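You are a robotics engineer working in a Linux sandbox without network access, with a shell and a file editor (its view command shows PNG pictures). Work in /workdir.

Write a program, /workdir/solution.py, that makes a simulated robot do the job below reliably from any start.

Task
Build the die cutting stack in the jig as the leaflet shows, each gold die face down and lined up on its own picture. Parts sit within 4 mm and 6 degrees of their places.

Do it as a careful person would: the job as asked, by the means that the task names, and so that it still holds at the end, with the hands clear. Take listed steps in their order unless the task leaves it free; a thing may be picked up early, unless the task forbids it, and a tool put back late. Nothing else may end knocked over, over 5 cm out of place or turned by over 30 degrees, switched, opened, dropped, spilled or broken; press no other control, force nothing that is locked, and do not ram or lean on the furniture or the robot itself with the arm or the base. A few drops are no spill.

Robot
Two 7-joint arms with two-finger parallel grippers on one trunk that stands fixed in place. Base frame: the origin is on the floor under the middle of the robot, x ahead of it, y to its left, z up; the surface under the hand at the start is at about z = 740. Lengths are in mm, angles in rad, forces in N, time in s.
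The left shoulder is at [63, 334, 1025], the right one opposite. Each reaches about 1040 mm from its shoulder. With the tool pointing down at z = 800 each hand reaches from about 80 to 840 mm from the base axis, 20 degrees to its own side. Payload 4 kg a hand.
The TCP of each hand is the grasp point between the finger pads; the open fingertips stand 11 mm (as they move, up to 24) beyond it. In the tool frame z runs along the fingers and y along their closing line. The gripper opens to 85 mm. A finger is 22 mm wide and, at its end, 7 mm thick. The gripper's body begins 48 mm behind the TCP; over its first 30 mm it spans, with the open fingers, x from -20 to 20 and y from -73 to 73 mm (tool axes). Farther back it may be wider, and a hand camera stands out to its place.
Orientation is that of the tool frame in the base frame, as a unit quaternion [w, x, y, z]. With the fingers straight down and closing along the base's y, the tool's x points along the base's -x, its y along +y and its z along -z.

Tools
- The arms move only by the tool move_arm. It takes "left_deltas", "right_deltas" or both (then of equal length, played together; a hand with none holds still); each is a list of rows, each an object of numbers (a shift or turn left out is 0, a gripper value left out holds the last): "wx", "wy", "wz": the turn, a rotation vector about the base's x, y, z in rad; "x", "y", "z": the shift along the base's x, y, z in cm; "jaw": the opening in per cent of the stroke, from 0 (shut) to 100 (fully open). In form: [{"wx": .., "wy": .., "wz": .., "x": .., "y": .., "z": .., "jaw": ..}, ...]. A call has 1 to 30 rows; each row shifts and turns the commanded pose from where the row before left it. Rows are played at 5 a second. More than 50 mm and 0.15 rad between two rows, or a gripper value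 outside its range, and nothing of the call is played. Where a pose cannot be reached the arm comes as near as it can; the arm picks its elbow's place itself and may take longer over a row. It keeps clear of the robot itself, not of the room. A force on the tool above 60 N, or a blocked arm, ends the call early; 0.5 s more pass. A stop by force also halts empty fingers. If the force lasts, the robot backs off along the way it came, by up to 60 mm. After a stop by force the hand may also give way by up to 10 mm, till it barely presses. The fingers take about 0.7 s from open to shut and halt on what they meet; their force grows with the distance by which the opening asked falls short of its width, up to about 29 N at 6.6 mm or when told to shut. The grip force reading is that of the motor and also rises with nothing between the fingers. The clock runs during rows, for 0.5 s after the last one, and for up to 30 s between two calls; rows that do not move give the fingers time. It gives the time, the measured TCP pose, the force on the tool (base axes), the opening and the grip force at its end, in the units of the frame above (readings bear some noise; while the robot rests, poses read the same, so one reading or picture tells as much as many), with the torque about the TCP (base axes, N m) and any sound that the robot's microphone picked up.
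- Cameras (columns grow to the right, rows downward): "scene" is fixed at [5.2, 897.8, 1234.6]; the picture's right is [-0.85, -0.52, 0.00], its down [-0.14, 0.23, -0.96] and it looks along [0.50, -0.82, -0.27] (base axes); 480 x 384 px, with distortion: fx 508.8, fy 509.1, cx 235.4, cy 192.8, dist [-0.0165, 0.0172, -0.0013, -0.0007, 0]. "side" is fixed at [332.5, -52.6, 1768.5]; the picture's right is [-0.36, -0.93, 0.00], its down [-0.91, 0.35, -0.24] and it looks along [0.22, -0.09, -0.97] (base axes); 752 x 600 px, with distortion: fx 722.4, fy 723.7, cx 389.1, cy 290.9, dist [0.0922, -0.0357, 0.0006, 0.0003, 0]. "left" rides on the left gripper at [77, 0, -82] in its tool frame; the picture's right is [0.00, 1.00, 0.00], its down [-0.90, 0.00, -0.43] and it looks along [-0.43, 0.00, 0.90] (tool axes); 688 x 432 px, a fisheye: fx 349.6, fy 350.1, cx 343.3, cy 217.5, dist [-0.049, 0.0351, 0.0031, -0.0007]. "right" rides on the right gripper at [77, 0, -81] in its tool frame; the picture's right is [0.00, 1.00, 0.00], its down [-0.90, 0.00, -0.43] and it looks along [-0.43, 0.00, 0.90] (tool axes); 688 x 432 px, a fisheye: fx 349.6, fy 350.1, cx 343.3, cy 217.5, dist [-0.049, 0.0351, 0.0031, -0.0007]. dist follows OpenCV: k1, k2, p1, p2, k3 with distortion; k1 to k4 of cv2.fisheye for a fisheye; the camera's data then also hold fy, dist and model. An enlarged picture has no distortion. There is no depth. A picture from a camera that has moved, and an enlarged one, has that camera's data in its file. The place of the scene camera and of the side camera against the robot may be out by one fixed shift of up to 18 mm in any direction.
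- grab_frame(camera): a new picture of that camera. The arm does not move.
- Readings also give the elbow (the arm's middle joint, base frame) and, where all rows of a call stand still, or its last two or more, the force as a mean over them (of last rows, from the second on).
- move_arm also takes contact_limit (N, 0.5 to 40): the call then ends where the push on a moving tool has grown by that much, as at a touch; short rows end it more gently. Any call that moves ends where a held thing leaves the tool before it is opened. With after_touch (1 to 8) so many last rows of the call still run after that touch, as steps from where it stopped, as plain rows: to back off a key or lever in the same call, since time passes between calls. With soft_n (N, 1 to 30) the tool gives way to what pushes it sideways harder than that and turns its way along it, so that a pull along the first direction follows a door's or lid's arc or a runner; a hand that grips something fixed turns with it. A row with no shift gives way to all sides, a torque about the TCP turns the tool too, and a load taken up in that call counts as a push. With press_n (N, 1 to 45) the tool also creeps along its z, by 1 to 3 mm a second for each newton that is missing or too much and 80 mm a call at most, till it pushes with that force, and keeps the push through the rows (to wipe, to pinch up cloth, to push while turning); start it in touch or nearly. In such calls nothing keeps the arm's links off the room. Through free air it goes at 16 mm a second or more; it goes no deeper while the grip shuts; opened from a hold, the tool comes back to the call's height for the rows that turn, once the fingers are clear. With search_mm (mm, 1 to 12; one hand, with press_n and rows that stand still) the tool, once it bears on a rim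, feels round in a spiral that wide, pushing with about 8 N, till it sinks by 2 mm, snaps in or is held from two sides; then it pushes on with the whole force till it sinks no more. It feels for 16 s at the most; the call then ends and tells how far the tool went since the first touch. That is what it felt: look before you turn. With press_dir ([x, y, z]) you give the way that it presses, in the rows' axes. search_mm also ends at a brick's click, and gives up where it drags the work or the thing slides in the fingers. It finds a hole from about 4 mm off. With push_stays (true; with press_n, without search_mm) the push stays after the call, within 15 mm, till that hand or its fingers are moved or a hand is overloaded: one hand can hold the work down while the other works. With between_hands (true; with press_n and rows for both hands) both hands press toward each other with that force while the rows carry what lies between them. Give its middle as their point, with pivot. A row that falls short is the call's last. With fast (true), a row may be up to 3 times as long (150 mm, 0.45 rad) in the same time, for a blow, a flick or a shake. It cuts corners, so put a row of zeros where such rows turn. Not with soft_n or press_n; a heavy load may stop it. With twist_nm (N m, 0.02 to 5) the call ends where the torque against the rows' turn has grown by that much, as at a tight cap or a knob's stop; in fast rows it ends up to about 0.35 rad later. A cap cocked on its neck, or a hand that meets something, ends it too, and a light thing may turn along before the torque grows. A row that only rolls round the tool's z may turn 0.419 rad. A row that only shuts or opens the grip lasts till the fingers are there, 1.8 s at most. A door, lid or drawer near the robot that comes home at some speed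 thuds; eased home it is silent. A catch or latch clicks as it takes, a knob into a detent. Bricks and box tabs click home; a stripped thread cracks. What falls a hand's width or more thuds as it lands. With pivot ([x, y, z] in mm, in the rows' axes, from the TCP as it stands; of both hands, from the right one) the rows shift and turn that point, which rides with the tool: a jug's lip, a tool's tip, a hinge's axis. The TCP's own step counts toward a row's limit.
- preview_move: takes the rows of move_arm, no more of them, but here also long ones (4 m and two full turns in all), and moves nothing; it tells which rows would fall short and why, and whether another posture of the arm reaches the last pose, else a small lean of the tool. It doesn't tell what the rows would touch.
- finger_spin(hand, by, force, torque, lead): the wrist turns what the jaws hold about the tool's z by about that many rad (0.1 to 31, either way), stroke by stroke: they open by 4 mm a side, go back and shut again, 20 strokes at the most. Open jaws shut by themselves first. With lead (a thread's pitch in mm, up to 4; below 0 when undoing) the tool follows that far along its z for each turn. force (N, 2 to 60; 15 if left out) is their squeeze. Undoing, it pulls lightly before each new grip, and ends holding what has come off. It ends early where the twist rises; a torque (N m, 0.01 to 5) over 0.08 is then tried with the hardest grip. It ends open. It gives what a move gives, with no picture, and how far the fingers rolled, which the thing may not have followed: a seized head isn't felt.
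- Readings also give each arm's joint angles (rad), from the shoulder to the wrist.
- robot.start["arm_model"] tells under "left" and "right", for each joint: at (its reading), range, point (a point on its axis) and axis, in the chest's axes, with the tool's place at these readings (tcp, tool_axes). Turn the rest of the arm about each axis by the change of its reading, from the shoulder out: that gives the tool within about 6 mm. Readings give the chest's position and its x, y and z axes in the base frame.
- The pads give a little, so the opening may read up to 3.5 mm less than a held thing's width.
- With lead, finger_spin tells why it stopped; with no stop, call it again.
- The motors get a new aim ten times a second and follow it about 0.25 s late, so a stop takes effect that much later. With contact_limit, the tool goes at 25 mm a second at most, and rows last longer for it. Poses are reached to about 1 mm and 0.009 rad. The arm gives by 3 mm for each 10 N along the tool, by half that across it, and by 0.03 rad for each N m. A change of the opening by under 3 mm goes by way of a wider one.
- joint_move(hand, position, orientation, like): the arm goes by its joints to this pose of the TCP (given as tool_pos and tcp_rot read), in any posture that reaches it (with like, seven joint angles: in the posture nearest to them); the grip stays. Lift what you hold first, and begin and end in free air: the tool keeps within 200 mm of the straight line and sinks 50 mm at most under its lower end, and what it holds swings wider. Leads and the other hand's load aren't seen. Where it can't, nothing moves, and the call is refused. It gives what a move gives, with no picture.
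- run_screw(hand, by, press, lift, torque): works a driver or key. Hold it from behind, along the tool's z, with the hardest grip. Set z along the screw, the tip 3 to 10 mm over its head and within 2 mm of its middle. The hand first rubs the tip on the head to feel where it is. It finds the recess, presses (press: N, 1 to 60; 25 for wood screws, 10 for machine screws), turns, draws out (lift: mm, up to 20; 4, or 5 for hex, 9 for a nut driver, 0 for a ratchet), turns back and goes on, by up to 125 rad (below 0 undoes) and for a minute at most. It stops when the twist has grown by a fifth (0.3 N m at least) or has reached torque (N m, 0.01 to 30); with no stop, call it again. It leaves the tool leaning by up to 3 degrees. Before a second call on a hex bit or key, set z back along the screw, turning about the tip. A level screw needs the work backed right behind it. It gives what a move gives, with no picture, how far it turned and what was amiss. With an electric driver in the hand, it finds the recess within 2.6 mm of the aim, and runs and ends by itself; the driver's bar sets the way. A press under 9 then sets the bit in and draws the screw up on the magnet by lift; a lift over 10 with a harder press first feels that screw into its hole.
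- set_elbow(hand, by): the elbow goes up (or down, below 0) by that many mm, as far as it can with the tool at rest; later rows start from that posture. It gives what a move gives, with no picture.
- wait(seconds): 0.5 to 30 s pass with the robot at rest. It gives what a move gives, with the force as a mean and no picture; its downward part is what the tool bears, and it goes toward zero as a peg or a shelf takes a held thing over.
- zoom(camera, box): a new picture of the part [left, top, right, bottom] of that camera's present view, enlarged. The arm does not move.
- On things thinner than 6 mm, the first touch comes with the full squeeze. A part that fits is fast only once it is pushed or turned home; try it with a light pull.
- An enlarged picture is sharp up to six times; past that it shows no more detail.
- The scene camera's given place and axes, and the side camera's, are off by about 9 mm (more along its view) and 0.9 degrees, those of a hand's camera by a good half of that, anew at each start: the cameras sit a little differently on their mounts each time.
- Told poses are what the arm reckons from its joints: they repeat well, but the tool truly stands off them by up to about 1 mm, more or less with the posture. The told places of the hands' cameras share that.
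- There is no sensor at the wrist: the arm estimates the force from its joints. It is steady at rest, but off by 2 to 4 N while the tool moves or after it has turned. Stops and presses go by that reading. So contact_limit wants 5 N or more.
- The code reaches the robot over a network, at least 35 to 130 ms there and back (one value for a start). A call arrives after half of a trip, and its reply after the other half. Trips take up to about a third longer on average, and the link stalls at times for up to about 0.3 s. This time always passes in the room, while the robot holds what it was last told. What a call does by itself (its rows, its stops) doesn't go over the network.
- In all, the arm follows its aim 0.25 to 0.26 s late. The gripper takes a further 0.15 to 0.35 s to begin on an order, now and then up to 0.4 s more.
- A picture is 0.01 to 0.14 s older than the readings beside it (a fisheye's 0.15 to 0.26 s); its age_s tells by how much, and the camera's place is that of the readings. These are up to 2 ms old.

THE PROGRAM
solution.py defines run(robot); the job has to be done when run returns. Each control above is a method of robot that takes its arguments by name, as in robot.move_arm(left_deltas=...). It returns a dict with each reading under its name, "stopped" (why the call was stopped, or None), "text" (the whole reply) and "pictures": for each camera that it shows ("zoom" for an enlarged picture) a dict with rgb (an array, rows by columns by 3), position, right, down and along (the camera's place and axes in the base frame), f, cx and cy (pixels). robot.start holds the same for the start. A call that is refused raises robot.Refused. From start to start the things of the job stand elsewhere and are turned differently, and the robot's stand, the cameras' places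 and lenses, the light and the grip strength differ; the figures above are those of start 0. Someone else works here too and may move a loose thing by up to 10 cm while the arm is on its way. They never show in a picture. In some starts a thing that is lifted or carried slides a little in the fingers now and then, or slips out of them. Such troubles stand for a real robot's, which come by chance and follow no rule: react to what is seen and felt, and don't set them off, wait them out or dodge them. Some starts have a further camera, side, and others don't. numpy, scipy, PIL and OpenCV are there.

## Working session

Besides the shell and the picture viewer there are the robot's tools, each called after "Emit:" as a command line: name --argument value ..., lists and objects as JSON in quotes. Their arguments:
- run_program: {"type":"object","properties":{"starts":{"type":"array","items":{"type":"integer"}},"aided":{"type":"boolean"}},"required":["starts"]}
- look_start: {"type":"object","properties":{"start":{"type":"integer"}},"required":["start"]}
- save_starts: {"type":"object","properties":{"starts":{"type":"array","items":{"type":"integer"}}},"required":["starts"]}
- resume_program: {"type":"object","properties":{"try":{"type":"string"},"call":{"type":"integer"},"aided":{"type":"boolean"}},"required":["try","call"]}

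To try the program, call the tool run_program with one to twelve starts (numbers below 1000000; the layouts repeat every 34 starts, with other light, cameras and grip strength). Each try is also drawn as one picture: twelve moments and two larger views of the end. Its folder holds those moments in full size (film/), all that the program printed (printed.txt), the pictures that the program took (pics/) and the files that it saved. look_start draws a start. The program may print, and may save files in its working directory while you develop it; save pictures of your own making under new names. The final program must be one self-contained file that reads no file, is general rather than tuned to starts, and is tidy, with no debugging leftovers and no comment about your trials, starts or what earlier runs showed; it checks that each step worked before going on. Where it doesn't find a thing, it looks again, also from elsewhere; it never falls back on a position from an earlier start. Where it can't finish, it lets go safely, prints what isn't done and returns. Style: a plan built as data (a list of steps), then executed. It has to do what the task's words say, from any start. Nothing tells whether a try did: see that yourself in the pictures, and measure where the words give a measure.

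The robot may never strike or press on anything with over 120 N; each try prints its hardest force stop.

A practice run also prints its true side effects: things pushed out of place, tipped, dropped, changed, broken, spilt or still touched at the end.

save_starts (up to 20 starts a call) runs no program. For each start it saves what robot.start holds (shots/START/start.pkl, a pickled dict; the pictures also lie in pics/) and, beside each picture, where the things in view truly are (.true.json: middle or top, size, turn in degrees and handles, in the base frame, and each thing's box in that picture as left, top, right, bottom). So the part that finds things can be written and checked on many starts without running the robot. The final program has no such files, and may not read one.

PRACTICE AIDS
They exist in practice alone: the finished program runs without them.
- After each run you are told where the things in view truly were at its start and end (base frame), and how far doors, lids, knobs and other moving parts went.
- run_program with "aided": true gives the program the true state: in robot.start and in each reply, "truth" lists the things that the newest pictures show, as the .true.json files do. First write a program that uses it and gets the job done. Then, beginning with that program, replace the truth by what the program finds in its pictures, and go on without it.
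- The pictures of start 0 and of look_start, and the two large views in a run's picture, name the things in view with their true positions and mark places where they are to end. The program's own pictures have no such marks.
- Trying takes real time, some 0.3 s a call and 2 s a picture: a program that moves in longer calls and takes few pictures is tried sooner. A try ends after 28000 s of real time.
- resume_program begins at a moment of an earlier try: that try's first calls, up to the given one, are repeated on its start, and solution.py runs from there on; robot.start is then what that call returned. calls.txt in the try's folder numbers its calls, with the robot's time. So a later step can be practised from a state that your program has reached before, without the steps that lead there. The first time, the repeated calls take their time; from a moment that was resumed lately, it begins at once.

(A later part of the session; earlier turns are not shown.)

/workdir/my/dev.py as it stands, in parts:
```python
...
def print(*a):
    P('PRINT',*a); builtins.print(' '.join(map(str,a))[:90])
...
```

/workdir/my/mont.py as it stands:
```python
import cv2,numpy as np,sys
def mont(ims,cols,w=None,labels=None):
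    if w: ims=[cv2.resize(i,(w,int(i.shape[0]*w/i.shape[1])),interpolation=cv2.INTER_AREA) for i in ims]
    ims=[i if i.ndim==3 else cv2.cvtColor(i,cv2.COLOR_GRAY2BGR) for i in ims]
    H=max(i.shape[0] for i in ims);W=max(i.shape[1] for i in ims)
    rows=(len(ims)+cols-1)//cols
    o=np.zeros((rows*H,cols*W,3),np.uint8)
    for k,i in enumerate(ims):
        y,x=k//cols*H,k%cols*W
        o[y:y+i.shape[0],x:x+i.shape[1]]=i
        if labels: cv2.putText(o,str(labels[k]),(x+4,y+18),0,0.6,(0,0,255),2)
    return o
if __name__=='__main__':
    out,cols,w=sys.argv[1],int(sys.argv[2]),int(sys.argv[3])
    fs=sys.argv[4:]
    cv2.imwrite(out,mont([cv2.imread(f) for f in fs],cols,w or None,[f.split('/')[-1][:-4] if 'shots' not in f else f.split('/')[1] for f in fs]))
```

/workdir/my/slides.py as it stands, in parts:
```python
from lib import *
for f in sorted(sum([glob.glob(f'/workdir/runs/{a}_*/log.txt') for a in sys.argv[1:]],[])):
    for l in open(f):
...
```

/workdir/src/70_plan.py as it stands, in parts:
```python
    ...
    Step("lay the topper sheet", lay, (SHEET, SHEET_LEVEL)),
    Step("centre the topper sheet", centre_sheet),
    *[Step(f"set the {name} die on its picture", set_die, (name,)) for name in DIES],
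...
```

Emit:
run_program --starts '[4,5,33,54,62,56]' --aided true

```text
start 4: the program ran to its end; ended at 592 s after 324 calls; force stops 0; side effects: none; picture: runs/035_start4/film.png
truly, at the start (base frame, mm): green cutting plate middle [696.0, 66.0, 827.0], turned -111.0 degrees; garden topper sheet middle [678.0, 19.0, 826.0], turned -111.0 degrees; wild rose die middle [551.0, -517.0, 776.0], turned -69.0 degrees; butterfly die middle [718.0, -383.0, 776.0], turned -144.0 degrees; tulip die middle [557.0, -445.0, 776.0], turned -69.0 degrees; heart die middle [627.0, -520.0, 776.0], turned -121.0 degrees; teacup die middle [562.0, -374.0, 776.0], turned -59.0 degrees; bow die middle [634.0, -450.0, 776.0], turned -109.0 degrees; bluebird die middle [709.0, -528.0, 776.0], turned -74.0 degrees; oak leaf die middle [638.0, -378.0, 776.0], turned -89.0 degrees; gift tag die middle [714.0, -456.0, 776.0], turned -104.0 degrees; milky shim middle [714.0, 112.0, 827.0], turned -111.0 degrees; green cutting plate middle [732.0, 159.0, 827.0], turned -111.0 degrees; die board middle [635.0, -450.0, 758.0], turned -94.0 degrees
truly, at the end (base frame, mm): green cutting plate middle [734.0, -210.0, 792.0], turned -90.0 degrees; garden topper sheet middle [733.0, -210.0, 793.0], turned -90.0 degrees; wild rose die middle [780.0, -161.0, 794.0], turned -90.0 degrees; butterfly die middle [780.0, -207.0, 794.0], turned -110.0 degrees; tulip die middle [780.0, -258.0, 794.0], turned -75.0 degrees; heart die middle [730.0, -161.0, 794.0], turned -103.0 degrees; teacup die middle [733.0, -208.0, 794.0], turned -90.0 degrees; bow die middle [733.0, -260.0, 794.0], turned -80.0 degrees; bluebird die middle [685.0, -163.0, 794.0], turned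 -88.0 degrees; oak leaf die middle [685.0, -207.0, 794.0], turned -127.0 degrees; gift tag die middle [685.0, -257.0, 794.0], turned -63.0 degrees; milky shim middle [733.0, -209.0, 795.0], turned -90.0 degrees; green cutting plate middle [734.0, -209.0, 797.0], turned -90.0 degrees; die board middle [635.0, -450.0, 758.0], turned -94.0 degrees
The stack is built.

start 5: the program ran to its end; ended at 636 s after 361 calls; force stops 0; side effects: none; picture: runs/035_start5/film.png
truly, at the start (base frame, mm): green cutting plate middle [619.0, 60.0, 827.0], turned -100.0 degrees; garden topper sheet middle [610.0, 10.0, 826.0], turned -100.0 degrees; wild rose die middle [565.0, -537.0, 776.0], turned -77.0 degrees; butterfly die middle [750.0, -429.0, 776.0], turned -152.0 degrees; tulip die middle [581.0, -467.0, 776.0], turned -77.0 degrees; heart die middle [640.0, -551.0, 776.0], turned -129.0 degrees; teacup die middle [597.0, -397.0, 776.0], turned -67.0 degrees; bow die middle [657.0, -483.0, 776.0], turned -117.0 degrees; bluebird die middle [719.0, -571.0, 776.0], turned -82.0 degrees; oak leaf die middle [671.0, -413.0, 776.0], turned -97.0 degrees; gift tag die middle [736.0, -501.0, 776.0], turned -112.0 degrees; milky shim middle [628.0, 109.0, 827.0], turned -100.0 degrees; green cutting plate middle [636.0, 158.0, 827.0], turned -100.0 degrees; plate rack middle [623.0, 82.0, 759.0], turned -100.0 degrees; die board middle [658.0, -483.0, 758.0], turned -102.0 degrees
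truly, at the end (base frame, mm): green cutting plate middle [683.0, -159.0, 792.0], turned -90.0 degrees; garden topper sheet middle [684.0, -159.0, 793.0], turned -90.0 degrees; wild rose die middle [731.0, -112.0, 794.0], turned -90.0 degrees; butterfly die middle [732.0, -157.0, 794.0], turned -110.0 degrees; tulip die middle [731.0, -207.0, 794.0], turned -74.0 degrees; heart die middle [682.0, -109.0, 794.0], turned -103.0 degrees; teacup die middle [683.0, -158.0, 794.0], turned -90.0 degrees; bow die middle [683.0, -207.0, 794.0], turned -80.0 degrees; bluebird die middle [635.0, -112.0, 794.0], turned -89.0 degrees; oak leaf die middle [635.0, -157.0, 794.0], turned -127.0 degrees; gift tag die middle [638.0, -206.0, 794.0], turned -64.0 degrees; milky shim middle [683.0, -159.0, 795.0], turned -90.0 degrees; green cutting plate middle [683.0, -159.0, 797.0], turned -90.0 degrees; die board middle [658.0, -483.0, 758.0], turned -102.0 degrees
The stack is built.

start 33: the program ran to its end; ended at 634 s after 351 calls; force stops 0; side effects: none; picture: runs/035_start33/film.png
truly, at the start (base frame, mm): green cutting plate middle [656.0, 189.0, 827.0], turned -93.0 degrees; garden topper sheet middle [653.0, 139.0, 826.0], turned -93.0 degrees; wild rose die middle [602.0, -361.0, 776.0], turned -63.0 degrees; butterfly die middle [753.0, -210.0, 776.0], turned -138.0 degrees; tulip die middle [599.0, -289.0, 776.0], turned -63.0 degrees; heart die middle [677.0, -356.0, 776.0], turned -115.0 degrees; teacup die middle [597.0, -217.0, 776.0], turned -53.0 degrees; bow die middle [677.0, -285.0, 776.0], turned -103.0 degrees; bluebird die middle [760.0, -355.0, 776.0], turned -68.0 degrees; oak leaf die middle [673.0, -214.0,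 776.0], turned -83.0 degrees; gift tag die middle [758.0, -283.0, 776.0], turned -98.0 degrees; milky shim middle [659.0, 239.0, 827.0], turned -93.0 degrees; green cutting plate middle [661.0, 289.0, 827.0], turned -93.0 degrees; die board middle [678.0, -286.0, 758.0], turned -88.0 degrees
truly, at the end (base frame, mm): green cutting plate middle [684.0, -9.0, 792.0], turned -90.0 degrees; garden topper sheet middle [684.0, -9.0, 793.0], turned -90.0 degrees; wild rose die middle [732.0, 38.0, 794.0], turned -90.0 degrees; butterfly die middle [731.0, -8.0, 794.0], turned -111.0 degrees; tulip die middle [732.0, -56.0, 794.0], turned -75.0 degrees; heart die middle [681.0, 41.0, 794.0], turned -103.0 degrees; teacup die middle [684.0, -11.0, 794.0], turned -90.0 degrees; bow die middle [684.0, -58.0, 794.0], turned -80.0 degrees; bluebird die middle [635.0, 37.0, 794.0], turned -88.0 degrees; oak leaf die middle [635.0, -8.0, 794.0], turned -127.0 degrees; gift tag die middle [638.0, -56.0, 794.0], turned -66.0 degrees; milky shim middle [682.0, -9.0, 795.0], turned -90.0 degrees; green cutting plate middle [683.0, -9.0, 797.0], turned -90.0 degrees; ink cube middle [598.0, -610.0, 750.0], turned -100.0 degrees
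The stack is built.

start 54: the program ran to its end; ended at 622 s after 347 calls; force stops 0; side effects: none; picture: runs/035_start54/film.png
truly, at the start (base frame, mm): green cutting plate middle [698.0, 213.0, 827.0], turned -90.0 degrees; garden topper sheet middle [698.0, 163.0, 826.0], turned -90.0 degrees; wild rose die middle [531.0, -435.0, 776.0], turned -54.0 degrees; butterfly die middle [657.0, -263.0, 776.0], turned -129.0 degrees; tulip die middle [517.0, -364.0, 776.0], turned -54.0 degrees; heart die middle [604.0, -418.0, 776.0], turned -106.0 degrees; teacup die middle [504.0, -294.0, 776.0], turned -44.0 degrees; bow die middle [593.0, -349.0, 776.0], turned -94.0 degrees; bluebird die middle [686.0, -405.0, 776.0], turned -59.0 degrees; oak leaf die middle [579.0, -279.0, 776.0], turned -74.0 degrees; gift tag die middle [673.0, -334.0, 776.0], turned -89.0 degrees; milky shim middle [698.0, 263.0, 827.0], turned -90.0 degrees; green cutting plate middle [698.0, 313.0, 827.0], turned -90.0 degrees; die board middle [595.0, -349.0, 758.0], turned -79.0 degrees
truly, at the end (base frame, mm): green cutting plate middle [632.0, -59.0, 792.0], turned -90.0 degrees; garden topper sheet middle [633.0, -59.0, 793.0], turned -90.0 degrees; wild rose die middle [682.0, -13.0, 794.0], turned -90.0 degrees; butterfly die middle [681.0, -57.0, 794.0], turned -110.0 degrees; tulip die middle [680.0, -108.0, 794.0], turned -76.0 degrees; heart die middle [631.0, -10.0, 794.0], turned -103.0 degrees; teacup die middle [633.0, -61.0, 794.0], turned -91.0 degrees; bow die middle [632.0, -108.0, 794.0], turned -80.0 degrees; bluebird die middle [585.0, -13.0, 794.0], turned -89.0 degrees; oak leaf die middle [585.0, -57.0, 794.0], turned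 -126.0 degrees; gift tag die middle [586.0, -105.0, 794.0], turned -64.0 degrees; milky shim middle [633.0, -59.0, 795.0], turned -90.0 degrees; green cutting plate middle [633.0, -59.0, 797.0], turned -90.0 degrees; die board middle [595.0, -349.0, 758.0], turned -79.0 degrees; ink cube middle [548.0, -660.0, 750.0], turned -100.0 degrees
The stack is built.

start 62: the program ran to its end; ended at 592 s after 321 calls; force stops 0; side effects: none; picture: runs/035_start62/film.png
truly, at the start (base frame, mm): green cutting plate middle [543.0, 299.0, 827.0], turned -101.0 degrees; garden topper sheet middle [533.0, 250.0, 826.0], turned -101.0 degrees; wild rose die middle [461.0, -348.0, 776.0], turned -74.0 degrees; butterfly die middle [638.0, -229.0, 776.0], turned -149.0 degrees; tulip die middle [472.0, -277.0, 776.0], turned -74.0 degrees; heart die middle [536.0, -358.0, 776.0], turned -126.0 degrees; teacup die middle [484.0, -206.0, 776.0], turned -64.0 degrees; bow die middle [549.0, -288.0, 776.0], turned -114.0 degrees; bluebird die middle [617.0, -373.0, 776.0], turned -79.0 degrees; oak leaf die middle [559.0, -218.0, 776.0], turned -94.0 degrees; gift tag die middle [629.0, -301.0, 776.0], turned -109.0 degrees; milky shim middle [552.0, 348.0, 827.0], turned -101.0 degrees; green cutting plate middle [561.0, 397.0, 827.0], turned -101.0 degrees; die board middle [550.0, -289.0, 758.0], turned -99.0 degrees; plate rack middle [547.0, 321.0, 759.0], turned -101.0 degrees
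truly, at the end (base frame, mm): green cutting plate middle [583.0, -9.0, 792.0], turned -90.0 degrees; garden topper sheet middle [583.0, -9.0, 793.0], turned -90.0 degrees; wild rose die middle [631.0, 40.0, 794.0], turned -90.0 degrees; butterfly die middle [629.0, -8.0, 794.0], turned -110.0 degrees; tulip die middle [630.0, -56.0, 794.0], turned -75.0 degrees; heart die middle [581.0, 40.0, 794.0], turned -103.0 degrees; teacup die middle [584.0, -9.0, 794.0], turned -90.0 degrees; bow die middle [583.0, -58.0, 794.0], turned -80.0 degrees; bluebird die middle [535.0, 38.0, 794.0], turned -88.0 degrees; oak leaf die middle [535.0, -6.0, 794.0], turned -126.0 degrees; gift tag die middle [536.0, -56.0, 794.0], turned -63.0 degrees; milky shim middle [584.0, -9.0, 795.0], turned -90.0 degrees; green cutting plate middle [583.0, -9.0, 797.0], turned -90.0 degrees; plate rack middle [547.0, 321.0, 759.0], turned -101.0 degrees; ink cube middle [498.0, -610.0, 750.0], turned -100.0 degrees; die board middle [550.0, -289.0, 758.0], turned -99.0 degrees
The stack is built.

start 56: the program ran to its end; ended at 641 s after 351 calls; force stops 0; side effects: none; picture: runs/035_start56/film.png
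truly, at the start (base frame, mm): green cutting plate middle [599.0, 152.0, 827.0], turned -94.0 degrees; garden topper sheet middle [596.0, 102.0, 826.0], turned -94.0 degrees; wild rose die middle [410.0, -422.0, 776.0], turned -81.0 degrees; butterfly die middle [601.0, -327.0, 776.0], turned -156.0 degrees; tulip die middle [430.0, -353.0, 776.0], turned -81.0 degrees; heart die middle [483.0, -441.0, 776.0], turned -133.0 degrees; teacup die middle [451.0, -284.0, 776.0], turned -71.0 degrees; bow die middle [505.0, -374.0, 776.0], turned -121.0 degrees; bluebird die middle [561.0, -467.0, 776.0], turned -86.0 degrees; oak leaf die middle [524.0, -305.0, 776.0], turned -101.0 degrees; gift tag die middle [582.0, -397.0, 776.0], turned -116.0 degrees; milky shim middle [603.0, 202.0, 827.0], turned -94.0 degrees; green cutting plate middle [606.0, 252.0, 827.0], turned -94.0 degrees; plate rack middle [601.0, 175.0, 759.0], turned -94.0 degrees; die board middle [506.0, -375.0, 758.0], turned -106.0 degrees; die stack leaflet middle [846.0, -77.0, 873.0], turned -90.0 degrees
truly, at the end (base frame, mm): green cutting plate middle [584.0, -59.0, 792.0], turned -90.0 degrees; garden topper sheet middle [583.0, -60.0, 793.0], turned -90.0 degrees; wild rose die middle [631.0, -12.0, 794.0], turned -90.0 degrees; butterfly die middle [631.0, -58.0, 794.0], turned -111.0 degrees; tulip die middle [630.0, -108.0, 794.0], turned -75.0 degrees; heart die middle [582.0, -11.0, 794.0], turned -104.0 degrees; teacup die middle [584.0, -59.0, 794.0], turned -89.0 degrees; bow die middle [583.0, -109.0, 794.0], turned -80.0 degrees; bluebird die middle [535.0, -13.0, 794.0], turned -89.0 degrees; oak leaf die middle [534.0, -57.0, 794.0], turned -125.0 degrees; gift tag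 die middle [536.0, -106.0, 794.0], turned -66.0 degrees; milky shim middle [584.0, -60.0, 795.0], turned -90.0 degrees; green cutting plate middle [583.0, -59.0, 797.0], turned -90.0 degrees; die board middle [506.0, -375.0, 758.0], turned -106.0 degrees; ink cube middle [498.0, -660.0, 750.0], turned -100.0 degrees
The stack is built.
```

Emit:
run_program --starts '[212,213,214,215,216,217,218,219,220,221,222,223]'

```text
start 212: the program ran to its end; ended at 661 s after 357 calls; force stops 0; side effects: none; picture: runs/036_start212/film.png
truly, at the start (base frame, mm): green cutting plate middle [684.0, 245.0, 827.0], turned -71.0 degrees; garden topper sheet middle [700.0, 198.0, 826.0], turned -71.0 degrees; wild rose die middle [582.0, -309.0, 776.0], turned -83.0 degrees; butterfly die middle [776.0, -220.0, 776.0], turned -158.0 degrees; tulip die middle [605.0, -241.0, 776.0], turned -83.0 degrees; heart die middle [655.0, -330.0, 776.0], turned -135.0 degrees; teacup die middle [628.0, -172.0, 776.0], turned -73.0 degrees; bow die middle [679.0, -264.0, 776.0], turned -123.0 degrees; bluebird die middle [732.0, -358.0, 776.0], turned -88.0 degrees; oak leaf die middle [700.0, -196.0, 776.0], turned -103.0 degrees; gift tag die middle [755.0, -289.0, 776.0], turned -118.0 degrees; milky shim middle [668.0, 292.0, 827.0], turned -71.0 degrees; green cutting plate middle [652.0, 340.0, 827.0], turned -71.0 degrees; die board middle [680.0, -265.0, 758.0], turned -108.0 degrees
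truly, at the end (base frame, mm): green cutting plate middle [733.0, -9.0, 792.0], turned -90.0 degrees; garden topper sheet middle [732.0, -11.0, 793.0], turned -90.0 degrees; wild rose die middle [780.0, 38.0, 794.0], turned -89.0 degrees; butterfly die middle [781.0, -9.0, 794.0], turned -109.0 degrees; tulip die middle [781.0, -59.0, 794.0], turned -74.0 degrees; heart die middle [731.0, 39.0, 794.0], turned -102.0 degrees; teacup die middle [732.0, -10.0, 794.0], turned -88.0 degrees; bow die middle [732.0, -58.0, 794.0], turned -80.0 degrees; bluebird die middle [683.0, 36.0, 794.0], turned -88.0 degrees; oak leaf die middle [684.0, -8.0, 794.0], turned -127.0 degrees; gift tag die middle [687.0, -57.0, 794.0], turned -66.0 degrees; milky shim middle [733.0, -9.0, 795.0], turned -90.0 degrees; green cutting plate middle [733.0, -9.0, 797.0], turned -90.0 degrees
The stack is built.

start 213: the program ran to its end; ended at 586 s after 330 calls; force stops 0; side effects: none; picture: runs/036_start213/film.png
truly, at the start (base frame, mm): green cutting plate middle [610.0, 244.0, 827.0], turned -106.0 degrees; garden topper sheet middle [596.0, 196.0, 826.0], turned -106.0 degrees; wild rose die middle [535.0, -367.0, 776.0], turned -83.0 degrees; butterfly die middle [729.0, -276.0, 776.0], turned -158.0 degrees; tulip die middle [557.0, -298.0, 776.0], turned -83.0 degrees; heart die middle [608.0, -387.0, 776.0], turned -135.0 degrees; teacup die middle [580.0, -230.0, 776.0], turned -73.0 degrees; bow die middle [631.0, -321.0, 776.0], turned -123.0 degrees; bluebird die middle [685.0, -415.0, 776.0], turned -88.0 degrees; oak leaf die middle [652.0, -252.0, 776.0], turned -103.0 degrees; gift tag die middle [708.0, -346.0, 776.0], turned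 -118.0 degrees; milky shim middle [624.0, 292.0, 827.0], turned -106.0 degrees; green cutting plate middle [638.0, 340.0, 827.0], turned -106.0 degrees; plate rack middle [617.0, 266.0, 759.0], turned -106.0 degrees; die board middle [633.0, -322.0, 758.0], turned -108.0 degrees; die stack leaflet middle [886.0, 99.0, 873.0], turned -87.0 degrees
truly, at the end (base frame, mm): green cutting plate middle [634.0, -9.0, 792.0], turned -90.0 degrees; garden topper sheet middle [632.0, -10.0, 793.0], turned -90.0 degrees; wild rose die middle [678.0, 39.0, 794.0], turned -90.0 degrees; butterfly die middle [679.0, -8.0, 794.0], turned -109.0 degrees; tulip die middle [679.0, -57.0, 794.0], turned -75.0 degrees; heart die middle [630.0, 40.0, 794.0], turned -101.0 degrees; teacup die middle [632.0, -10.0, 794.0], turned -91.0 degrees; bow die middle [632.0, -59.0, 794.0], turned -80.0 degrees; bluebird die middle [583.0, 38.0, 794.0], turned -88.0 degrees; oak leaf die middle [583.0, -7.0, 794.0], turned -127.0 degrees; gift tag die middle [586.0, -57.0, 794.0], turned -65.0 degrees; milky shim middle [634.0, -9.0, 795.0], turned -90.0 degrees; green cutting plate middle [633.0, -9.0, 797.0], turned -90.0 degrees; ink cube middle [548.0, -610.0, 750.0], turned -100.0 degrees; die board middle [633.0, -322.0, 758.0], turned -108.0 degrees; plate rack middle [617.0, 266.0, 759.0], turned -106.0 degrees
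The stack is built.

start 214: the program ran to its end; ended at 601 s after 342 calls; force stops 0; side effects: none; picture: runs/036_start214/film.png
truly, at the start (base frame, mm): green cutting plate middle [595.0, 187.0, 827.0], turned -98.0 degrees; garden topper sheet middle [588.0, 138.0, 826.0], turned -98.0 degrees; wild rose die middle [523.0, -371.0, 776.0], turned -91.0 degrees; butterfly die middle [728.0, -312.0, 776.0], turned -166.0 degrees; tulip die middle [555.0, -307.0, 776.0], turned -91.0 degrees; heart die middle [591.0, -403.0, 776.0], turned -143.0 degrees; teacup die middle [588.0, -243.0, 776.0], turned -81.0 degrees; bow die middle [625.0, -341.0, 776.0], turned -131.0 degrees; bluebird die middle [663.0, -442.0, 776.0], turned -96.0 degrees; oak leaf die middle [656.0, -277.0, 776.0], turned -111.0 degrees; gift tag die middle [697.0, -378.0, 776.0], turned -126.0 degrees; milky shim middle [603.0, 237.0, 827.0], turned -98.0 degrees; green cutting plate middle [610.0, 286.0, 827.0], turned -98.0 degrees; plate rack middle [599.0, 210.0, 759.0], turned -98.0 degrees; die board middle [626.0, -342.0, 758.0], turned -116.0 degrees
truly, at the end (base frame, mm): green cutting plate middle [634.0, -59.0, 792.0], turned -90.0 degrees; garden topper sheet middle [633.0, -60.0, 793.0], turned -90.0 degrees; wild rose die middle [682.0, -12.0, 794.0], turned -90.0 degrees; butterfly die middle [681.0, -57.0, 794.0], turned -110.0 degrees; tulip die middle [680.0, -107.0, 794.0], turned -75.0 degrees; heart die middle [631.0, -9.0, 794.0], turned -104.0 degrees; teacup die middle [632.0, -60.0, 794.0], turned -91.0 degrees; bow die middle [633.0, -109.0, 794.0], turned -78.0 degrees; bluebird die middle [586.0, -12.0, 794.0], turned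 -89.0 degrees; oak leaf die middle [585.0, -58.0, 794.0], turned -126.0 degrees; gift tag die middle [587.0, -106.0, 794.0], turned -66.0 degrees; milky shim middle [633.0, -59.0, 795.0], turned -90.0 degrees; green cutting plate middle [633.0, -59.0, 797.0], turned -90.0 degrees; die board middle [626.0, -342.0, 758.0], turned -116.0 degrees; ink cube middle [548.0, -660.0, 750.0], turned -100.0 degrees; plate rack middle [599.0, 210.0, 759.0], turned -98.0 degrees
The stack is built.

start 215: the program ran to its end; ended at 662 s after 372 calls; force stops 0; side effects: none; picture: runs/036_start215/film.png
truly, at the start (base frame, mm): green cutting plate middle [567.0, 273.0, 827.0], turned -91.0 degrees; garden topper sheet middle [566.0, 223.0, 826.0], turned -91.0 degrees; wild rose die middle [534.0, -335.0, 776.0], turned -86.0 degrees; butterfly die middle [732.0, -255.0, 776.0], turned -161.0 degrees; tulip die middle [560.0, -268.0, 776.0], turned -86.0 degrees; heart die middle [605.0, -359.0, 776.0], turned -138.0 degrees; teacup die middle [586.0, -200.0, 776.0], turned -76.0 degrees; bow die middle [632.0, -294.0, 776.0], turned -126.0 degrees; bluebird die middle [681.0, -391.0, 776.0], turned -91.0 degrees; oak leaf die middle [657.0, -227.0, 776.0], turned -106.0 degrees; gift tag die middle [708.0, -323.0, 776.0], turned -121.0 degrees; milky shim middle [568.0, 323.0, 827.0], turned -91.0 degrees; green cutting plate middle [569.0, 373.0, 827.0], turned -91.0 degrees; die board middle [634.0, -295.0, 758.0], turned -111.0 degrees; plate rack middle [567.0, 296.0, 759.0], turned -91.0 degrees; die stack leaflet middle [901.0, -35.0, 873.0], turned -90.0 degrees
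truly, at the end (base frame, mm): green cutting plate middle [633.0, -9.0, 792.0], turned -90.0 degrees; garden topper sheet middle [633.0, -10.0, 793.0], turned -90.0 degrees; wild rose die middle [680.0, 39.0, 794.0], turned -90.0 degrees; butterfly die middle [681.0, -8.0, 794.0], turned -110.0 degrees; tulip die middle [681.0, -56.0, 794.0], turned -74.0 degrees; heart die middle [631.0, 39.0, 794.0], turned -102.0 degrees; teacup die middle [634.0, -10.0, 794.0], turned -89.0 degrees; bow die middle [633.0, -58.0, 794.0], turned -79.0 degrees; bluebird die middle [584.0, 37.0, 794.0], turned -88.0 degrees; oak leaf die middle [584.0, -7.0, 794.0], turned -127.0 degrees; gift tag die middle [587.0, -57.0, 794.0], turned -66.0 degrees; milky shim middle [633.0, -9.0, 795.0], turned -90.0 degrees; green cutting plate middle [633.0, -9.0, 797.0], turned -90.0 degrees; plate rack middle [567.0, 296.0, 759.0], turned -91.0 degrees; ink cube middle [548.0, -610.0, 750.0], turned -100.0 degrees; die board middle [634.0, -295.0, 758.0], turned -111.0 degrees
The stack is built.

start 216: the program ran to its end; ended at 597 s after 330 calls; force stops 0; side effects: none; picture: runs/036_start216/film.png
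truly, at the start (base frame, mm): green cutting plate middle [588.0, 77.0, 827.0], turned -111.0 degrees; garden topper sheet middle [571.0, 30.0, 826.0], turned -111.0 degrees; wild rose die middle [581.0, -528.0, 776.0], turned -78.0 degrees; butterfly die middle [766.0, -421.0, 776.0], turned -153.0 degrees; tulip die middle [597.0, -458.0, 776.0], turned -78.0 degrees; heart die middle [655.0, -543.0, 776.0], turned -130.0 degrees; teacup die middle [613.0, -388.0, 776.0], turned -68.0 degrees; bow die middle [673.0, -474.0, 776.0], turned -118.0 degrees; bluebird die middle [735.0, -563.0, 776.0], turned -83.0 degrees; oak leaf die middle [688.0, -404.0, 776.0], turned -98.0 degrees; gift tag die middle [752.0, -493.0, 776.0], turned -113.0 degrees; milky shim middle [606.0, 124.0, 827.0], turned -111.0 degrees; green cutting plate middle [624.0, 170.0, 827.0], turned -111.0 degrees; plate rack middle [596.0, 98.0, 759.0], turned -111.0 degrees; die board middle [674.0, -475.0, 758.0], turned -103.0 degrees
truly, at the end (base frame, mm): green cutting plate middle [683.0, -159.0, 792.0], turned -90.0 degrees; garden topper sheet middle [683.0, -159.0, 793.0], turned -90.0 degrees; wild rose die middle [730.0, -111.0, 794.0], turned -90.0 degrees; butterfly die middle [730.0, -157.0, 794.0], turned -110.0 degrees; tulip die middle [730.0, -207.0, 794.0], turned -75.0 degrees; heart die middle [681.0, -111.0, 794.0], turned -103.0 degrees; teacup die middle [683.0, -159.0, 794.0], turned -90.0 degrees; bow die middle [683.0, -209.0, 794.0], turned -79.0 degrees; bluebird die middle [635.0, -113.0, 794.0], turned -88.0 degrees; oak leaf die middle [633.0, -158.0, 794.0], turned -126.0 degrees; gift tag die middle [637.0, -206.0, 794.0], turned -65.0 degrees; milky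 shim middle [683.0, -159.0, 795.0], turned -90.0 degrees; green cutting plate middle [683.0, -159.0, 797.0], turned -90.0 degrees; die board middle [674.0, -475.0, 758.0], turned -103.0 degrees
The stack is built.

start 217: the program ran to its end; ended at 623 s after 331 calls; force stops 0; side effects: none; picture: runs/036_start217/film.png
truly, at the start (base frame, mm): green cutting plate middle [648.0, 39.0, 827.0], turned -81.0 degrees; garden topper sheet middle [656.0, -10.0, 826.0], turned -81.0 degrees; wild rose die middle [575.0, -534.0, 776.0], turned -60.0 degrees; butterfly die middle [720.0, -377.0, 776.0], turned -135.0 degrees; tulip die middle [569.0, -462.0, 776.0], turned -60.0 degrees; heart die middle [650.0, -526.0, 776.0], turned -112.0 degrees; teacup die middle [564.0, -390.0, 776.0], turned -50.0 degrees; bow die middle [646.0, -455.0, 776.0], turned -100.0 degrees; bluebird die middle [732.0, -522.0, 776.0], turned -65.0 degrees; oak leaf die middle [640.0, -384.0, 776.0], turned -80.0 degrees; gift tag die middle [727.0, -450.0, 776.0], turned -95.0 degrees; milky shim middle [640.0, 88.0, 827.0], turned -81.0 degrees; green cutting plate middle [631.0, 138.0, 827.0], turned -81.0 degrees; plate rack middle [644.0, 61.0, 759.0], turned -81.0 degrees; die board middle [648.0, -456.0, 758.0], turned -85.0 degrees
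truly, at the end (base frame, mm): green cutting plate middle [684.0, -159.0, 792.0], turned -90.0 degrees; garden topper sheet middle [683.0, -160.0, 793.0], turned -90.0 degrees; wild rose die middle [730.0, -112.0, 794.0], turned -91.0 degrees; butterfly die middle [732.0, -158.0, 794.0], turned -110.0 degrees; tulip die middle [730.0, -208.0, 794.0], turned -74.0 degrees; heart die middle [682.0, -111.0, 794.0], turned -102.0 degrees; teacup die middle [683.0, -160.0, 794.0], turned -89.0 degrees; bow die middle [683.0, -208.0, 794.0], turned -80.0 degrees; bluebird die middle [635.0, -113.0, 794.0], turned -88.0 degrees; oak leaf die middle [634.0, -158.0, 794.0], turned -125.0 degrees; gift tag die middle [637.0, -206.0, 794.0], turned -65.0 degrees; milky shim middle [683.0, -159.0, 795.0], turned -90.0 degrees; green cutting plate middle [683.0, -159.0, 797.0], turned -90.0 degrees; die board middle [648.0, -456.0, 758.0], turned -85.0 degrees
The stack is built.

start 218: the program ran to its end; ended at 605 s after 332 calls; force stops 0; side effects: none; picture: runs/036_start218/film.png
truly, at the start (base frame, mm): green cutting plate middle [519.0, 69.0, 827.0], turned -102.0 degrees; garden topper sheet middle [508.0, 20.0, 826.0], turned -102.0 degrees; wild rose die middle [471.0, -523.0, 776.0], turned -73.0 degrees; butterfly die middle [646.0, -401.0, 776.0], turned -148.0 degrees; tulip die middle [481.0, -451.0, 776.0], turned -73.0 degrees; heart die middle [546.0, -531.0, 776.0], turned -125.0 degrees; teacup die middle [491.0, -380.0, 776.0], turned -63.0 degrees; bow die middle [558.0, -461.0, 776.0], turned -113.0 degrees; bluebird die middle [627.0, -545.0, 776.0], turned -78.0 degrees; oak leaf die middle [567.0, -390.0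, 776.0], turned -93.0 degrees; gift tag die middle [638.0, -473.0, 776.0], turned -108.0 degrees; milky shim middle [529.0, 118.0, 827.0], turned -102.0 degrees; green cutting plate middle [540.0, 167.0, 827.0], turned -102.0 degrees; plate rack middle [523.0, 91.0, 759.0], turned -102.0 degrees; die board middle [559.0, -462.0, 758.0], turned -98.0 degrees; die stack leaflet middle [828.0, -76.0, 873.0], turned -89.0 degrees
truly, at the end (base frame, mm): green cutting plate middle [583.0, -159.0, 792.0], turned -90.0 degrees; garden topper sheet middle [583.0, -160.0, 793.0], turned -90.0 degrees; wild rose die middle [630.0, -111.0, 794.0], turned -90.0 degrees; butterfly die middle [631.0, -158.0, 794.0], turned -109.0 degrees; tulip die middle [631.0, -206.0, 794.0], turned -75.0 degrees; heart die middle [581.0, -110.0, 794.0], turned -103.0 degrees; teacup die middle [583.0, -159.0, 794.0], turned -89.0 degrees; bow die middle [583.0, -208.0, 794.0], turned -79.0 degrees; bluebird die middle [534.0, -113.0, 794.0], turned -88.0 degrees; oak leaf die middle [535.0, -157.0, 794.0], turned -125.0 degrees; gift tag die middle [537.0, -206.0, 794.0], turned -65.0 degrees; milky shim middle [584.0, -159.0, 795.0], turned -90.0 degrees; green cutting plate middle [583.0, -159.0, 797.0], turned -90.0 degrees; die board middle [559.0, -462.0, 758.0], turned -98.0 degrees
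The stack is built.

start 219: the program ran to its end; ended at 676 s after 393 calls; force stops 0; side effects: none; picture: runs/036_start219/film.png
truly, at the start (base frame, mm): green cutting plate middle [682.0, 200.0, 827.0], turned -61.0 degrees; garden topper sheet middle [706.0, 156.0, 826.0], turned -61.0 degrees; wild rose die middle [525.0, -434.0, 776.0], turned -64.0 degrees; butterfly die middle [679.0, -286.0, 776.0], turned -139.0 degrees; tulip die middle [524.0, -362.0, 776.0], turned -64.0 degrees; heart die middle [600.0, -430.0, 776.0], turned -116.0 degrees; teacup die middle [523.0, -290.0, 776.0], turned -54.0 degrees; bow die middle [601.0, -360.0, 776.0], turned -104.0 degrees; bluebird die middle [683.0, -431.0, 776.0], turned -69.0 degrees; oak leaf die middle [599.0, -288.0, 776.0], turned -84.0 degrees; gift tag die middle [682.0, -359.0, 776.0], turned -99.0 degrees; milky shim middle [657.0, 243.0, 827.0], turned -61.0 degrees; green cutting plate middle [633.0, 287.0, 827.0], turned -61.0 degrees; die board middle [603.0, -360.0, 758.0], turned -89.0 degrees; plate rack middle [671.0, 219.0, 759.0], turned -61.0 degrees
truly, at the end (base frame, mm): green cutting plate middle [684.0, -59.0, 792.0], turned -90.0 degrees; garden topper sheet middle [684.0, -59.0, 793.0], turned -90.0 degrees; wild rose die middle [732.0, -11.0, 794.0], turned -91.0 degrees; butterfly die middle [732.0, -56.0, 794.0], turned -110.0 degrees; tulip die middle [731.0, -106.0, 794.0], turned -75.0 degrees; heart die middle [682.0, -10.0, 794.0], turned -102.0 degrees; teacup die middle [683.0, -61.0, 794.0], turned -89.0 degrees; bow die middle [684.0, -106.0, 794.0], turned -80.0 degrees; bluebird die middle [635.0, -12.0, 794.0], turned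 -89.0 degrees; oak leaf die middle [636.0, -58.0, 794.0], turned -125.0 degrees; gift tag die middle [639.0, -105.0, 794.0], turned -64.0 degrees; milky shim middle [683.0, -59.0, 795.0], turned -90.0 degrees; green cutting plate middle [684.0, -59.0, 797.0], turned -90.0 degrees; die board middle [603.0, -360.0, 758.0], turned -89.0 degrees
The stack is built.

start 220: the program ran to its end; ended at 605 s after 330 calls; force stops 0; side effects: none; picture: runs/036_start220/film.png
truly, at the start (base frame, mm): green cutting plate middle [672.0, 140.0, 827.0], turned -103.0 degrees; garden topper sheet middle [661.0, 91.0, 826.0], turned -103.0 degrees; wild rose die middle [575.0, -434.0, 776.0], turned -67.0 degrees; butterfly die middle [736.0, -295.0, 776.0], turned -142.0 degrees; tulip die middle [577.0, -362.0, 776.0], turned -67.0 degrees; heart die middle [650.0, -434.0, 776.0], turned -119.0 degrees; teacup die middle [580.0, -290.0, 776.0], turned -57.0 degrees; bow die middle [655.0, -364.0, 776.0], turned -107.0 degrees; bluebird die middle [732.0, -440.0, 776.0], turned -72.0 degrees; oak leaf die middle [656.0, -293.0, 776.0], turned -87.0 degrees; gift tag die middle [735.0, -367.0, 776.0], turned -102.0 degrees; milky shim middle [683.0, 189.0, 827.0], turned -103.0 degrees; green cutting plate middle [694.0, 238.0, 827.0], turned -103.0 degrees; die board middle [656.0, -364.0, 758.0], turned -92.0 degrees; plate rack middle [677.0, 162.0, 759.0], turned -103.0 degrees; ink cube middle [598.0, -660.0, 750.0], turned -100.0 degrees
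truly, at the end (base frame, mm): green cutting plate middle [683.0, -60.0, 792.0], turned -90.0 degrees; garden topper sheet middle [683.0, -60.0, 793.0], turned -90.0 degrees; wild rose die middle [731.0, -13.0, 794.0], turned -90.0 degrees; butterfly die middle [731.0, -57.0, 794.0], turned -110.0 degrees; tulip die middle [731.0, -107.0, 794.0], turned -77.0 degrees; heart die middle [682.0, -11.0, 794.0], turned -104.0 degrees; teacup die middle [683.0, -61.0, 794.0], turned -90.0 degrees; bow die middle [683.0, -109.0, 794.0], turned -80.0 degrees; bluebird die middle [637.0, -13.0, 794.0], turned -89.0 degrees; oak leaf die middle [635.0, -59.0, 794.0], turned -125.0 degrees; gift tag die middle [637.0, -106.0, 794.0], turned -65.0 degrees; milky shim middle [683.0, -59.0, 795.0], turned -90.0 degrees; green cutting plate middle [682.0, -59.0, 797.0], turned -90.0 degrees; die board middle [656.0, -364.0, 758.0], turned -92.0 degrees
The stack is built.

start 221: the program ran to its end; ended at 641 s after 360 calls; force stops 0; side effects: none; picture: runs/036_start221/film.png
truly, at the start (base frame, mm): green cutting plate middle [619.0, 91.0, 827.0], turned -62.0 degrees; garden topper sheet middle [642.0, 47.0, 826.0], turned -62.0 degrees; wild rose die middle [569.0, -465.0, 776.0], turned -70.0 degrees; butterfly die middle [737.0, -334.0, 776.0], turned -145.0 degrees; tulip die middle [575.0, -394.0, 776.0], turned -70.0 degrees; heart die middle [644.0, -469.0, 776.0], turned -122.0 degrees; teacup die middle [581.0, -322.0, 776.0], turned -60.0 degrees; bow die middle [652.0, -399.0, 776.0], turned -110.0 degrees; bluebird die middle [726.0, -478.0, 776.0], turned -75.0 degrees; oak leaf die middle [657.0, -328.0, 776.0], turned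 -90.0 degrees; gift tag die middle [733.0, -406.0, 776.0], turned -105.0 degrees; milky shim middle [595.0, 136.0, 827.0], turned -62.0 degrees; green cutting plate middle [572.0, 180.0, 827.0], turned -62.0 degrees; plate rack middle [608.0, 111.0, 759.0], turned -62.0 degrees; die board middle [653.0, -400.0, 758.0], turned -95.0 degrees
truly, at the end (base frame, mm): green cutting plate middle [683.0, -160.0, 792.0], turned -90.0 degrees; garden topper sheet middle [683.0, -160.0, 793.0], turned -90.0 degrees; wild rose die middle [730.0, -111.0, 794.0], turned -90.0 degrees; butterfly die middle [731.0, -159.0, 794.0], turned -109.0 degrees; tulip die middle [731.0, -207.0, 794.0], turned -74.0 degrees; heart die middle [681.0, -111.0, 794.0], turned -102.0 degrees; teacup die middle [683.0, -160.0, 794.0], turned -90.0 degrees; bow die middle [683.0, -208.0, 794.0], turned -80.0 degrees; bluebird die middle [634.0, -113.0, 794.0], turned -88.0 degrees; oak leaf die middle [634.0, -158.0, 794.0], turned -126.0 degrees; gift tag die middle [637.0, -207.0, 794.0], turned -63.0 degrees; milky shim middle [684.0, -159.0, 795.0], turned -90.0 degrees; green cutting plate middle [683.0, -160.0, 797.0], turned -90.0 degrees; die board middle [653.0, -400.0, 758.0], turned -95.0 degrees
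The stack is built.

start 222: the program ran to its end; ended at 634 s after 360 calls; force stops 0; side effects: none; picture: runs/036_start222/film.png
truly, at the start (base frame, mm): green cutting plate middle [484.0, 96.0, 827.0], turned -113.0 degrees; garden topper sheet middle [465.0, 50.0, 826.0], turned -113.0 degrees; wild rose die middle [467.0, -536.0, 776.0], turned -45.0 degrees; butterfly die middle [565.0, -346.0, 776.0], turned -120.0 degrees; tulip die middle [443.0, -468.0, 776.0], turned -45.0 degrees; heart die middle [537.0, -508.0, 776.0], turned -97.0 degrees; teacup die middle [418.0, -400.0, 776.0], turned -35.0 degrees; bow die middle [515.0, -441.0, 776.0], turned -85.0 degrees; bluebird die middle [615.0, -482.0, 776.0], turned -50.0 degrees; oak leaf die middle [490.0, -374.0, 776.0], turned -65.0 degrees; gift tag die middle [591.0, -413.0, 776.0], turned -80.0 degrees; milky shim middle [504.0, 142.0, 827.0], turned -113.0 degrees; green cutting plate middle [524.0, 188.0, 827.0], turned -113.0 degrees; plate rack middle [493.0, 117.0, 759.0], turned -113.0 degrees; die board middle [517.0, -440.0, 758.0], turned -70.0 degrees
truly, at the end (base frame, mm): green cutting plate middle [583.0, -159.0, 792.0], turned -90.0 degrees; garden topper sheet middle [583.0, -159.0, 793.0], turned -90.0 degrees; wild rose die middle [631.0, -112.0, 794.0], turned -90.0 degrees; butterfly die middle [630.0, -157.0, 794.0], turned -110.0 degrees; tulip die middle [630.0, -207.0, 794.0], turned -75.0 degrees; heart die middle [581.0, -110.0, 794.0], turned -103.0 degrees; teacup die middle [584.0, -160.0, 794.0], turned -90.0 degrees; bow die middle [583.0, -209.0, 794.0], turned -80.0 degrees; bluebird die middle [535.0, -112.0, 794.0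], turned -88.0 degrees; oak leaf die middle [535.0, -158.0, 794.0], turned -126.0 degrees; gift tag die middle [536.0, -206.0, 794.0], turned -63.0 degrees; milky shim middle [583.0, -159.0, 795.0], turned -90.0 degrees; green cutting plate middle [584.0, -159.0, 797.0], turned -90.0 degrees; die board middle [517.0, -440.0, 758.0], turned -70.0 degrees
The stack is built.

start 223: the program ran to its end; ended at 631 s after 359 calls; force stops 0; side effects: none; picture: runs/036_start223/film.png
truly, at the start (base frame, mm): green cutting plate middle [675.0, 155.0, 827.0], turned -98.0 degrees; garden topper sheet middle [667.0, 105.0, 826.0], turned -98.0 degrees; wild rose die middle [572.0, -469.0, 776.0], turned -88.0 degrees; butterfly die middle [774.0, -398.0, 776.0], turned -163.0 degrees; tulip die middle [601.0, -403.0, 776.0], turned -88.0 degrees; heart die middle [642.0, -497.0, 776.0], turned -140.0 degrees; teacup die middle [630.0, -337.0, 776.0], turned -78.0 degrees; bow die middle [672.0, -433.0, 776.0], turned -128.0 degrees; bluebird die middle [716.0, -532.0, 776.0], turned -93.0 degrees; oak leaf die middle [700.0, -367.0, 776.0], turned -108.0 degrees; gift tag die middle [746.0, -466.0, 776.0], turned -123.0 degrees; milky shim middle [682.0, 204.0, 827.0], turned -98.0 degrees; green cutting plate middle [689.0, 254.0, 827.0], turned -98.0 degrees; plate rack middle [678.0, 177.0, 759.0], turned -98.0 degrees; die board middle [673.0, -434.0, 758.0], turned -113.0 degrees
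truly, at the end (base frame, mm): green cutting plate middle [683.0, -110.0, 792.0], turned -90.0 degrees; garden topper sheet middle [683.0, -110.0, 793.0], turned -90.0 degrees; wild rose die middle [731.0, -63.0, 794.0], turned -90.0 degrees; butterfly die middle [731.0, -107.0, 794.0], turned -110.0 degrees; tulip die middle [731.0, -159.0, 794.0], turned -74.0 degrees; heart die middle [682.0, -61.0, 794.0], turned -102.0 degrees; teacup die middle [684.0, -109.0, 794.0], turned -90.0 degrees; bow die middle [683.0, -157.0, 794.0], turned -80.0 degrees; bluebird die middle [636.0, -63.0, 794.0], turned -89.0 degrees; oak leaf die middle [634.0, -109.0, 794.0], turned -126.0 degrees; gift tag die middle [637.0, -157.0, 794.0], turned -66.0 degrees; milky shim middle [683.0, -109.0, 795.0], turned -90.0 degrees; green cutting plate middle [683.0, -110.0, 797.0], turned -90.0 degrees; die board middle [673.0, -434.0, 758.0], turned -113.0 degrees
The stack is built.
```

```bash
cd /workdir; cat > my/outl.py <<'EOF'
from lib import *
fs=sorted(sum([glob.glob(f'/workdir/runs/{a}_*/log.txt') for a in sys.argv[1:]],[]))
A={}
for f in fs:
    r=f.split('/')[3].replace('_start',':'); prev=''
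    for l in open(f):
        m=re.search(r'(\d+) (die set|die slid|die check|laid|sheet|held \w+|die held|felt)([a-z ]*)\[?([-\d. e]*)\]?(.*)',l)
        if m and m[4].strip():
            v=np.array(m[4].split(),float); k=m[2]
            if k=='sheet' and 'centre the' not in prev: k='sheet later'
            A.setdefault(k,[]).append((v,r+'@'+m[1]+m[3]))
        elif re.search('STOP|NOTE|PRINT T[r]|None',l): print(r,l.strip()[:130])
        prev=l
for k,v in A.items():
    a=np.array([x[0] for x in v]); med=np.median(a,0); sd=1.48*np.median(abs(a-med),0)+.05
    print(k,len(a),'med',med,'sd',sd)
    for x,w in v:
        if (abs(x-med)/sd).max()>4.5 and abs(x-med).max()>2.5: print('     ',w,x)
EOF
python3 my/outl.py 034 035 036
```

```text
034:101 340 die check bow None
034:102 247 die check bow None
034:102 333 die check bow None
034:104 238 die check bow None
034:104 315 die check bow None
034:107 PRINT Trying to set the bow die on its picture: the fingers did not close on the bow die
034:107 PRINT Trying to set the bow die on its picture: the fingers did not close on the bow die
034:107 PRINT Trying to set the teacup die on its picture: the fingers did not close on the teacup die
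034:107 PRINT Trying to set the heart die on its picture: the fingers did not close on the heart die
034:110 249 die check bow None
034:110 327 die check bow None
035:33 265 die check bow None
035:33 341 die check bow None
035:54 251 die check bow None
035:54 337 die check bow None
035:56 272 die check bow None
035:56 341 die check bow None
036:214 332 die check bow None
036:215 285 die check bow None
036:215 362 die check bow None
036:218 322 die check bow None
036:219 277 die check bow None
036:219 383 die check bow None
036:221 273 die check bow None
036:221 350 die check bow None
held left 120 med [-0.9   0.26  0.54 -0.09  0.07 -0.2 ] sd [1.42 1.44 1.15 0.41 0.32 0.34]
      035:5@334  [ -6.67 -25.33   1.47   0.77   0.69  -1.14]
      036:221@47  [ 7.65  0.19  1.73  0.29  0.22 -0.07]
      036:222@301  [-8.24  0.73 -0.93  0.19  0.16  0.02]
held right 120 med [ 0.26  0.71  0.64 -0.07 -0.04  0.  ] sd [1.41 1.47 0.65 0.29 0.15 0.22]
laid 90 med [-0.07  0.68  0.53  0.11  0.01  0.  ] sd [0.49 0.43 0.96 0.38 0.21 0.09]
felt 30 med [  0.04 789.82] sd [0.46 0.35]
sheet 30 med [-0.29  2.21 -0.3 ] sd [1.12 1.1  0.23]
sheet later 69 med [ 0.21  0.6  -0.01] sd [0.51 0.43 0.26]
die held 270 med [-0.46  0.36  0.68 -0.64 -0.38 -0.43] sd [0.91 0.66 0.26 0.67 0.69 0.83]
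      036:215@263  [ 0.16  1.48  0.61 -1.33 -0.18 -5.13]
die set 300 med [ 0.24 -0.23 -0.1 ] sd [0.81 0.78 1.  ]
      036:220@208 gift tag  [ 0.39  3.36 -0.68]
die slid 75 med [ 0.01 -0.04 -0.05] sd [0.67 0.69 0.39]
die check 531 med [ 0.19 -0.4  -0.43] sd [0.83 0.83 0.94]
```

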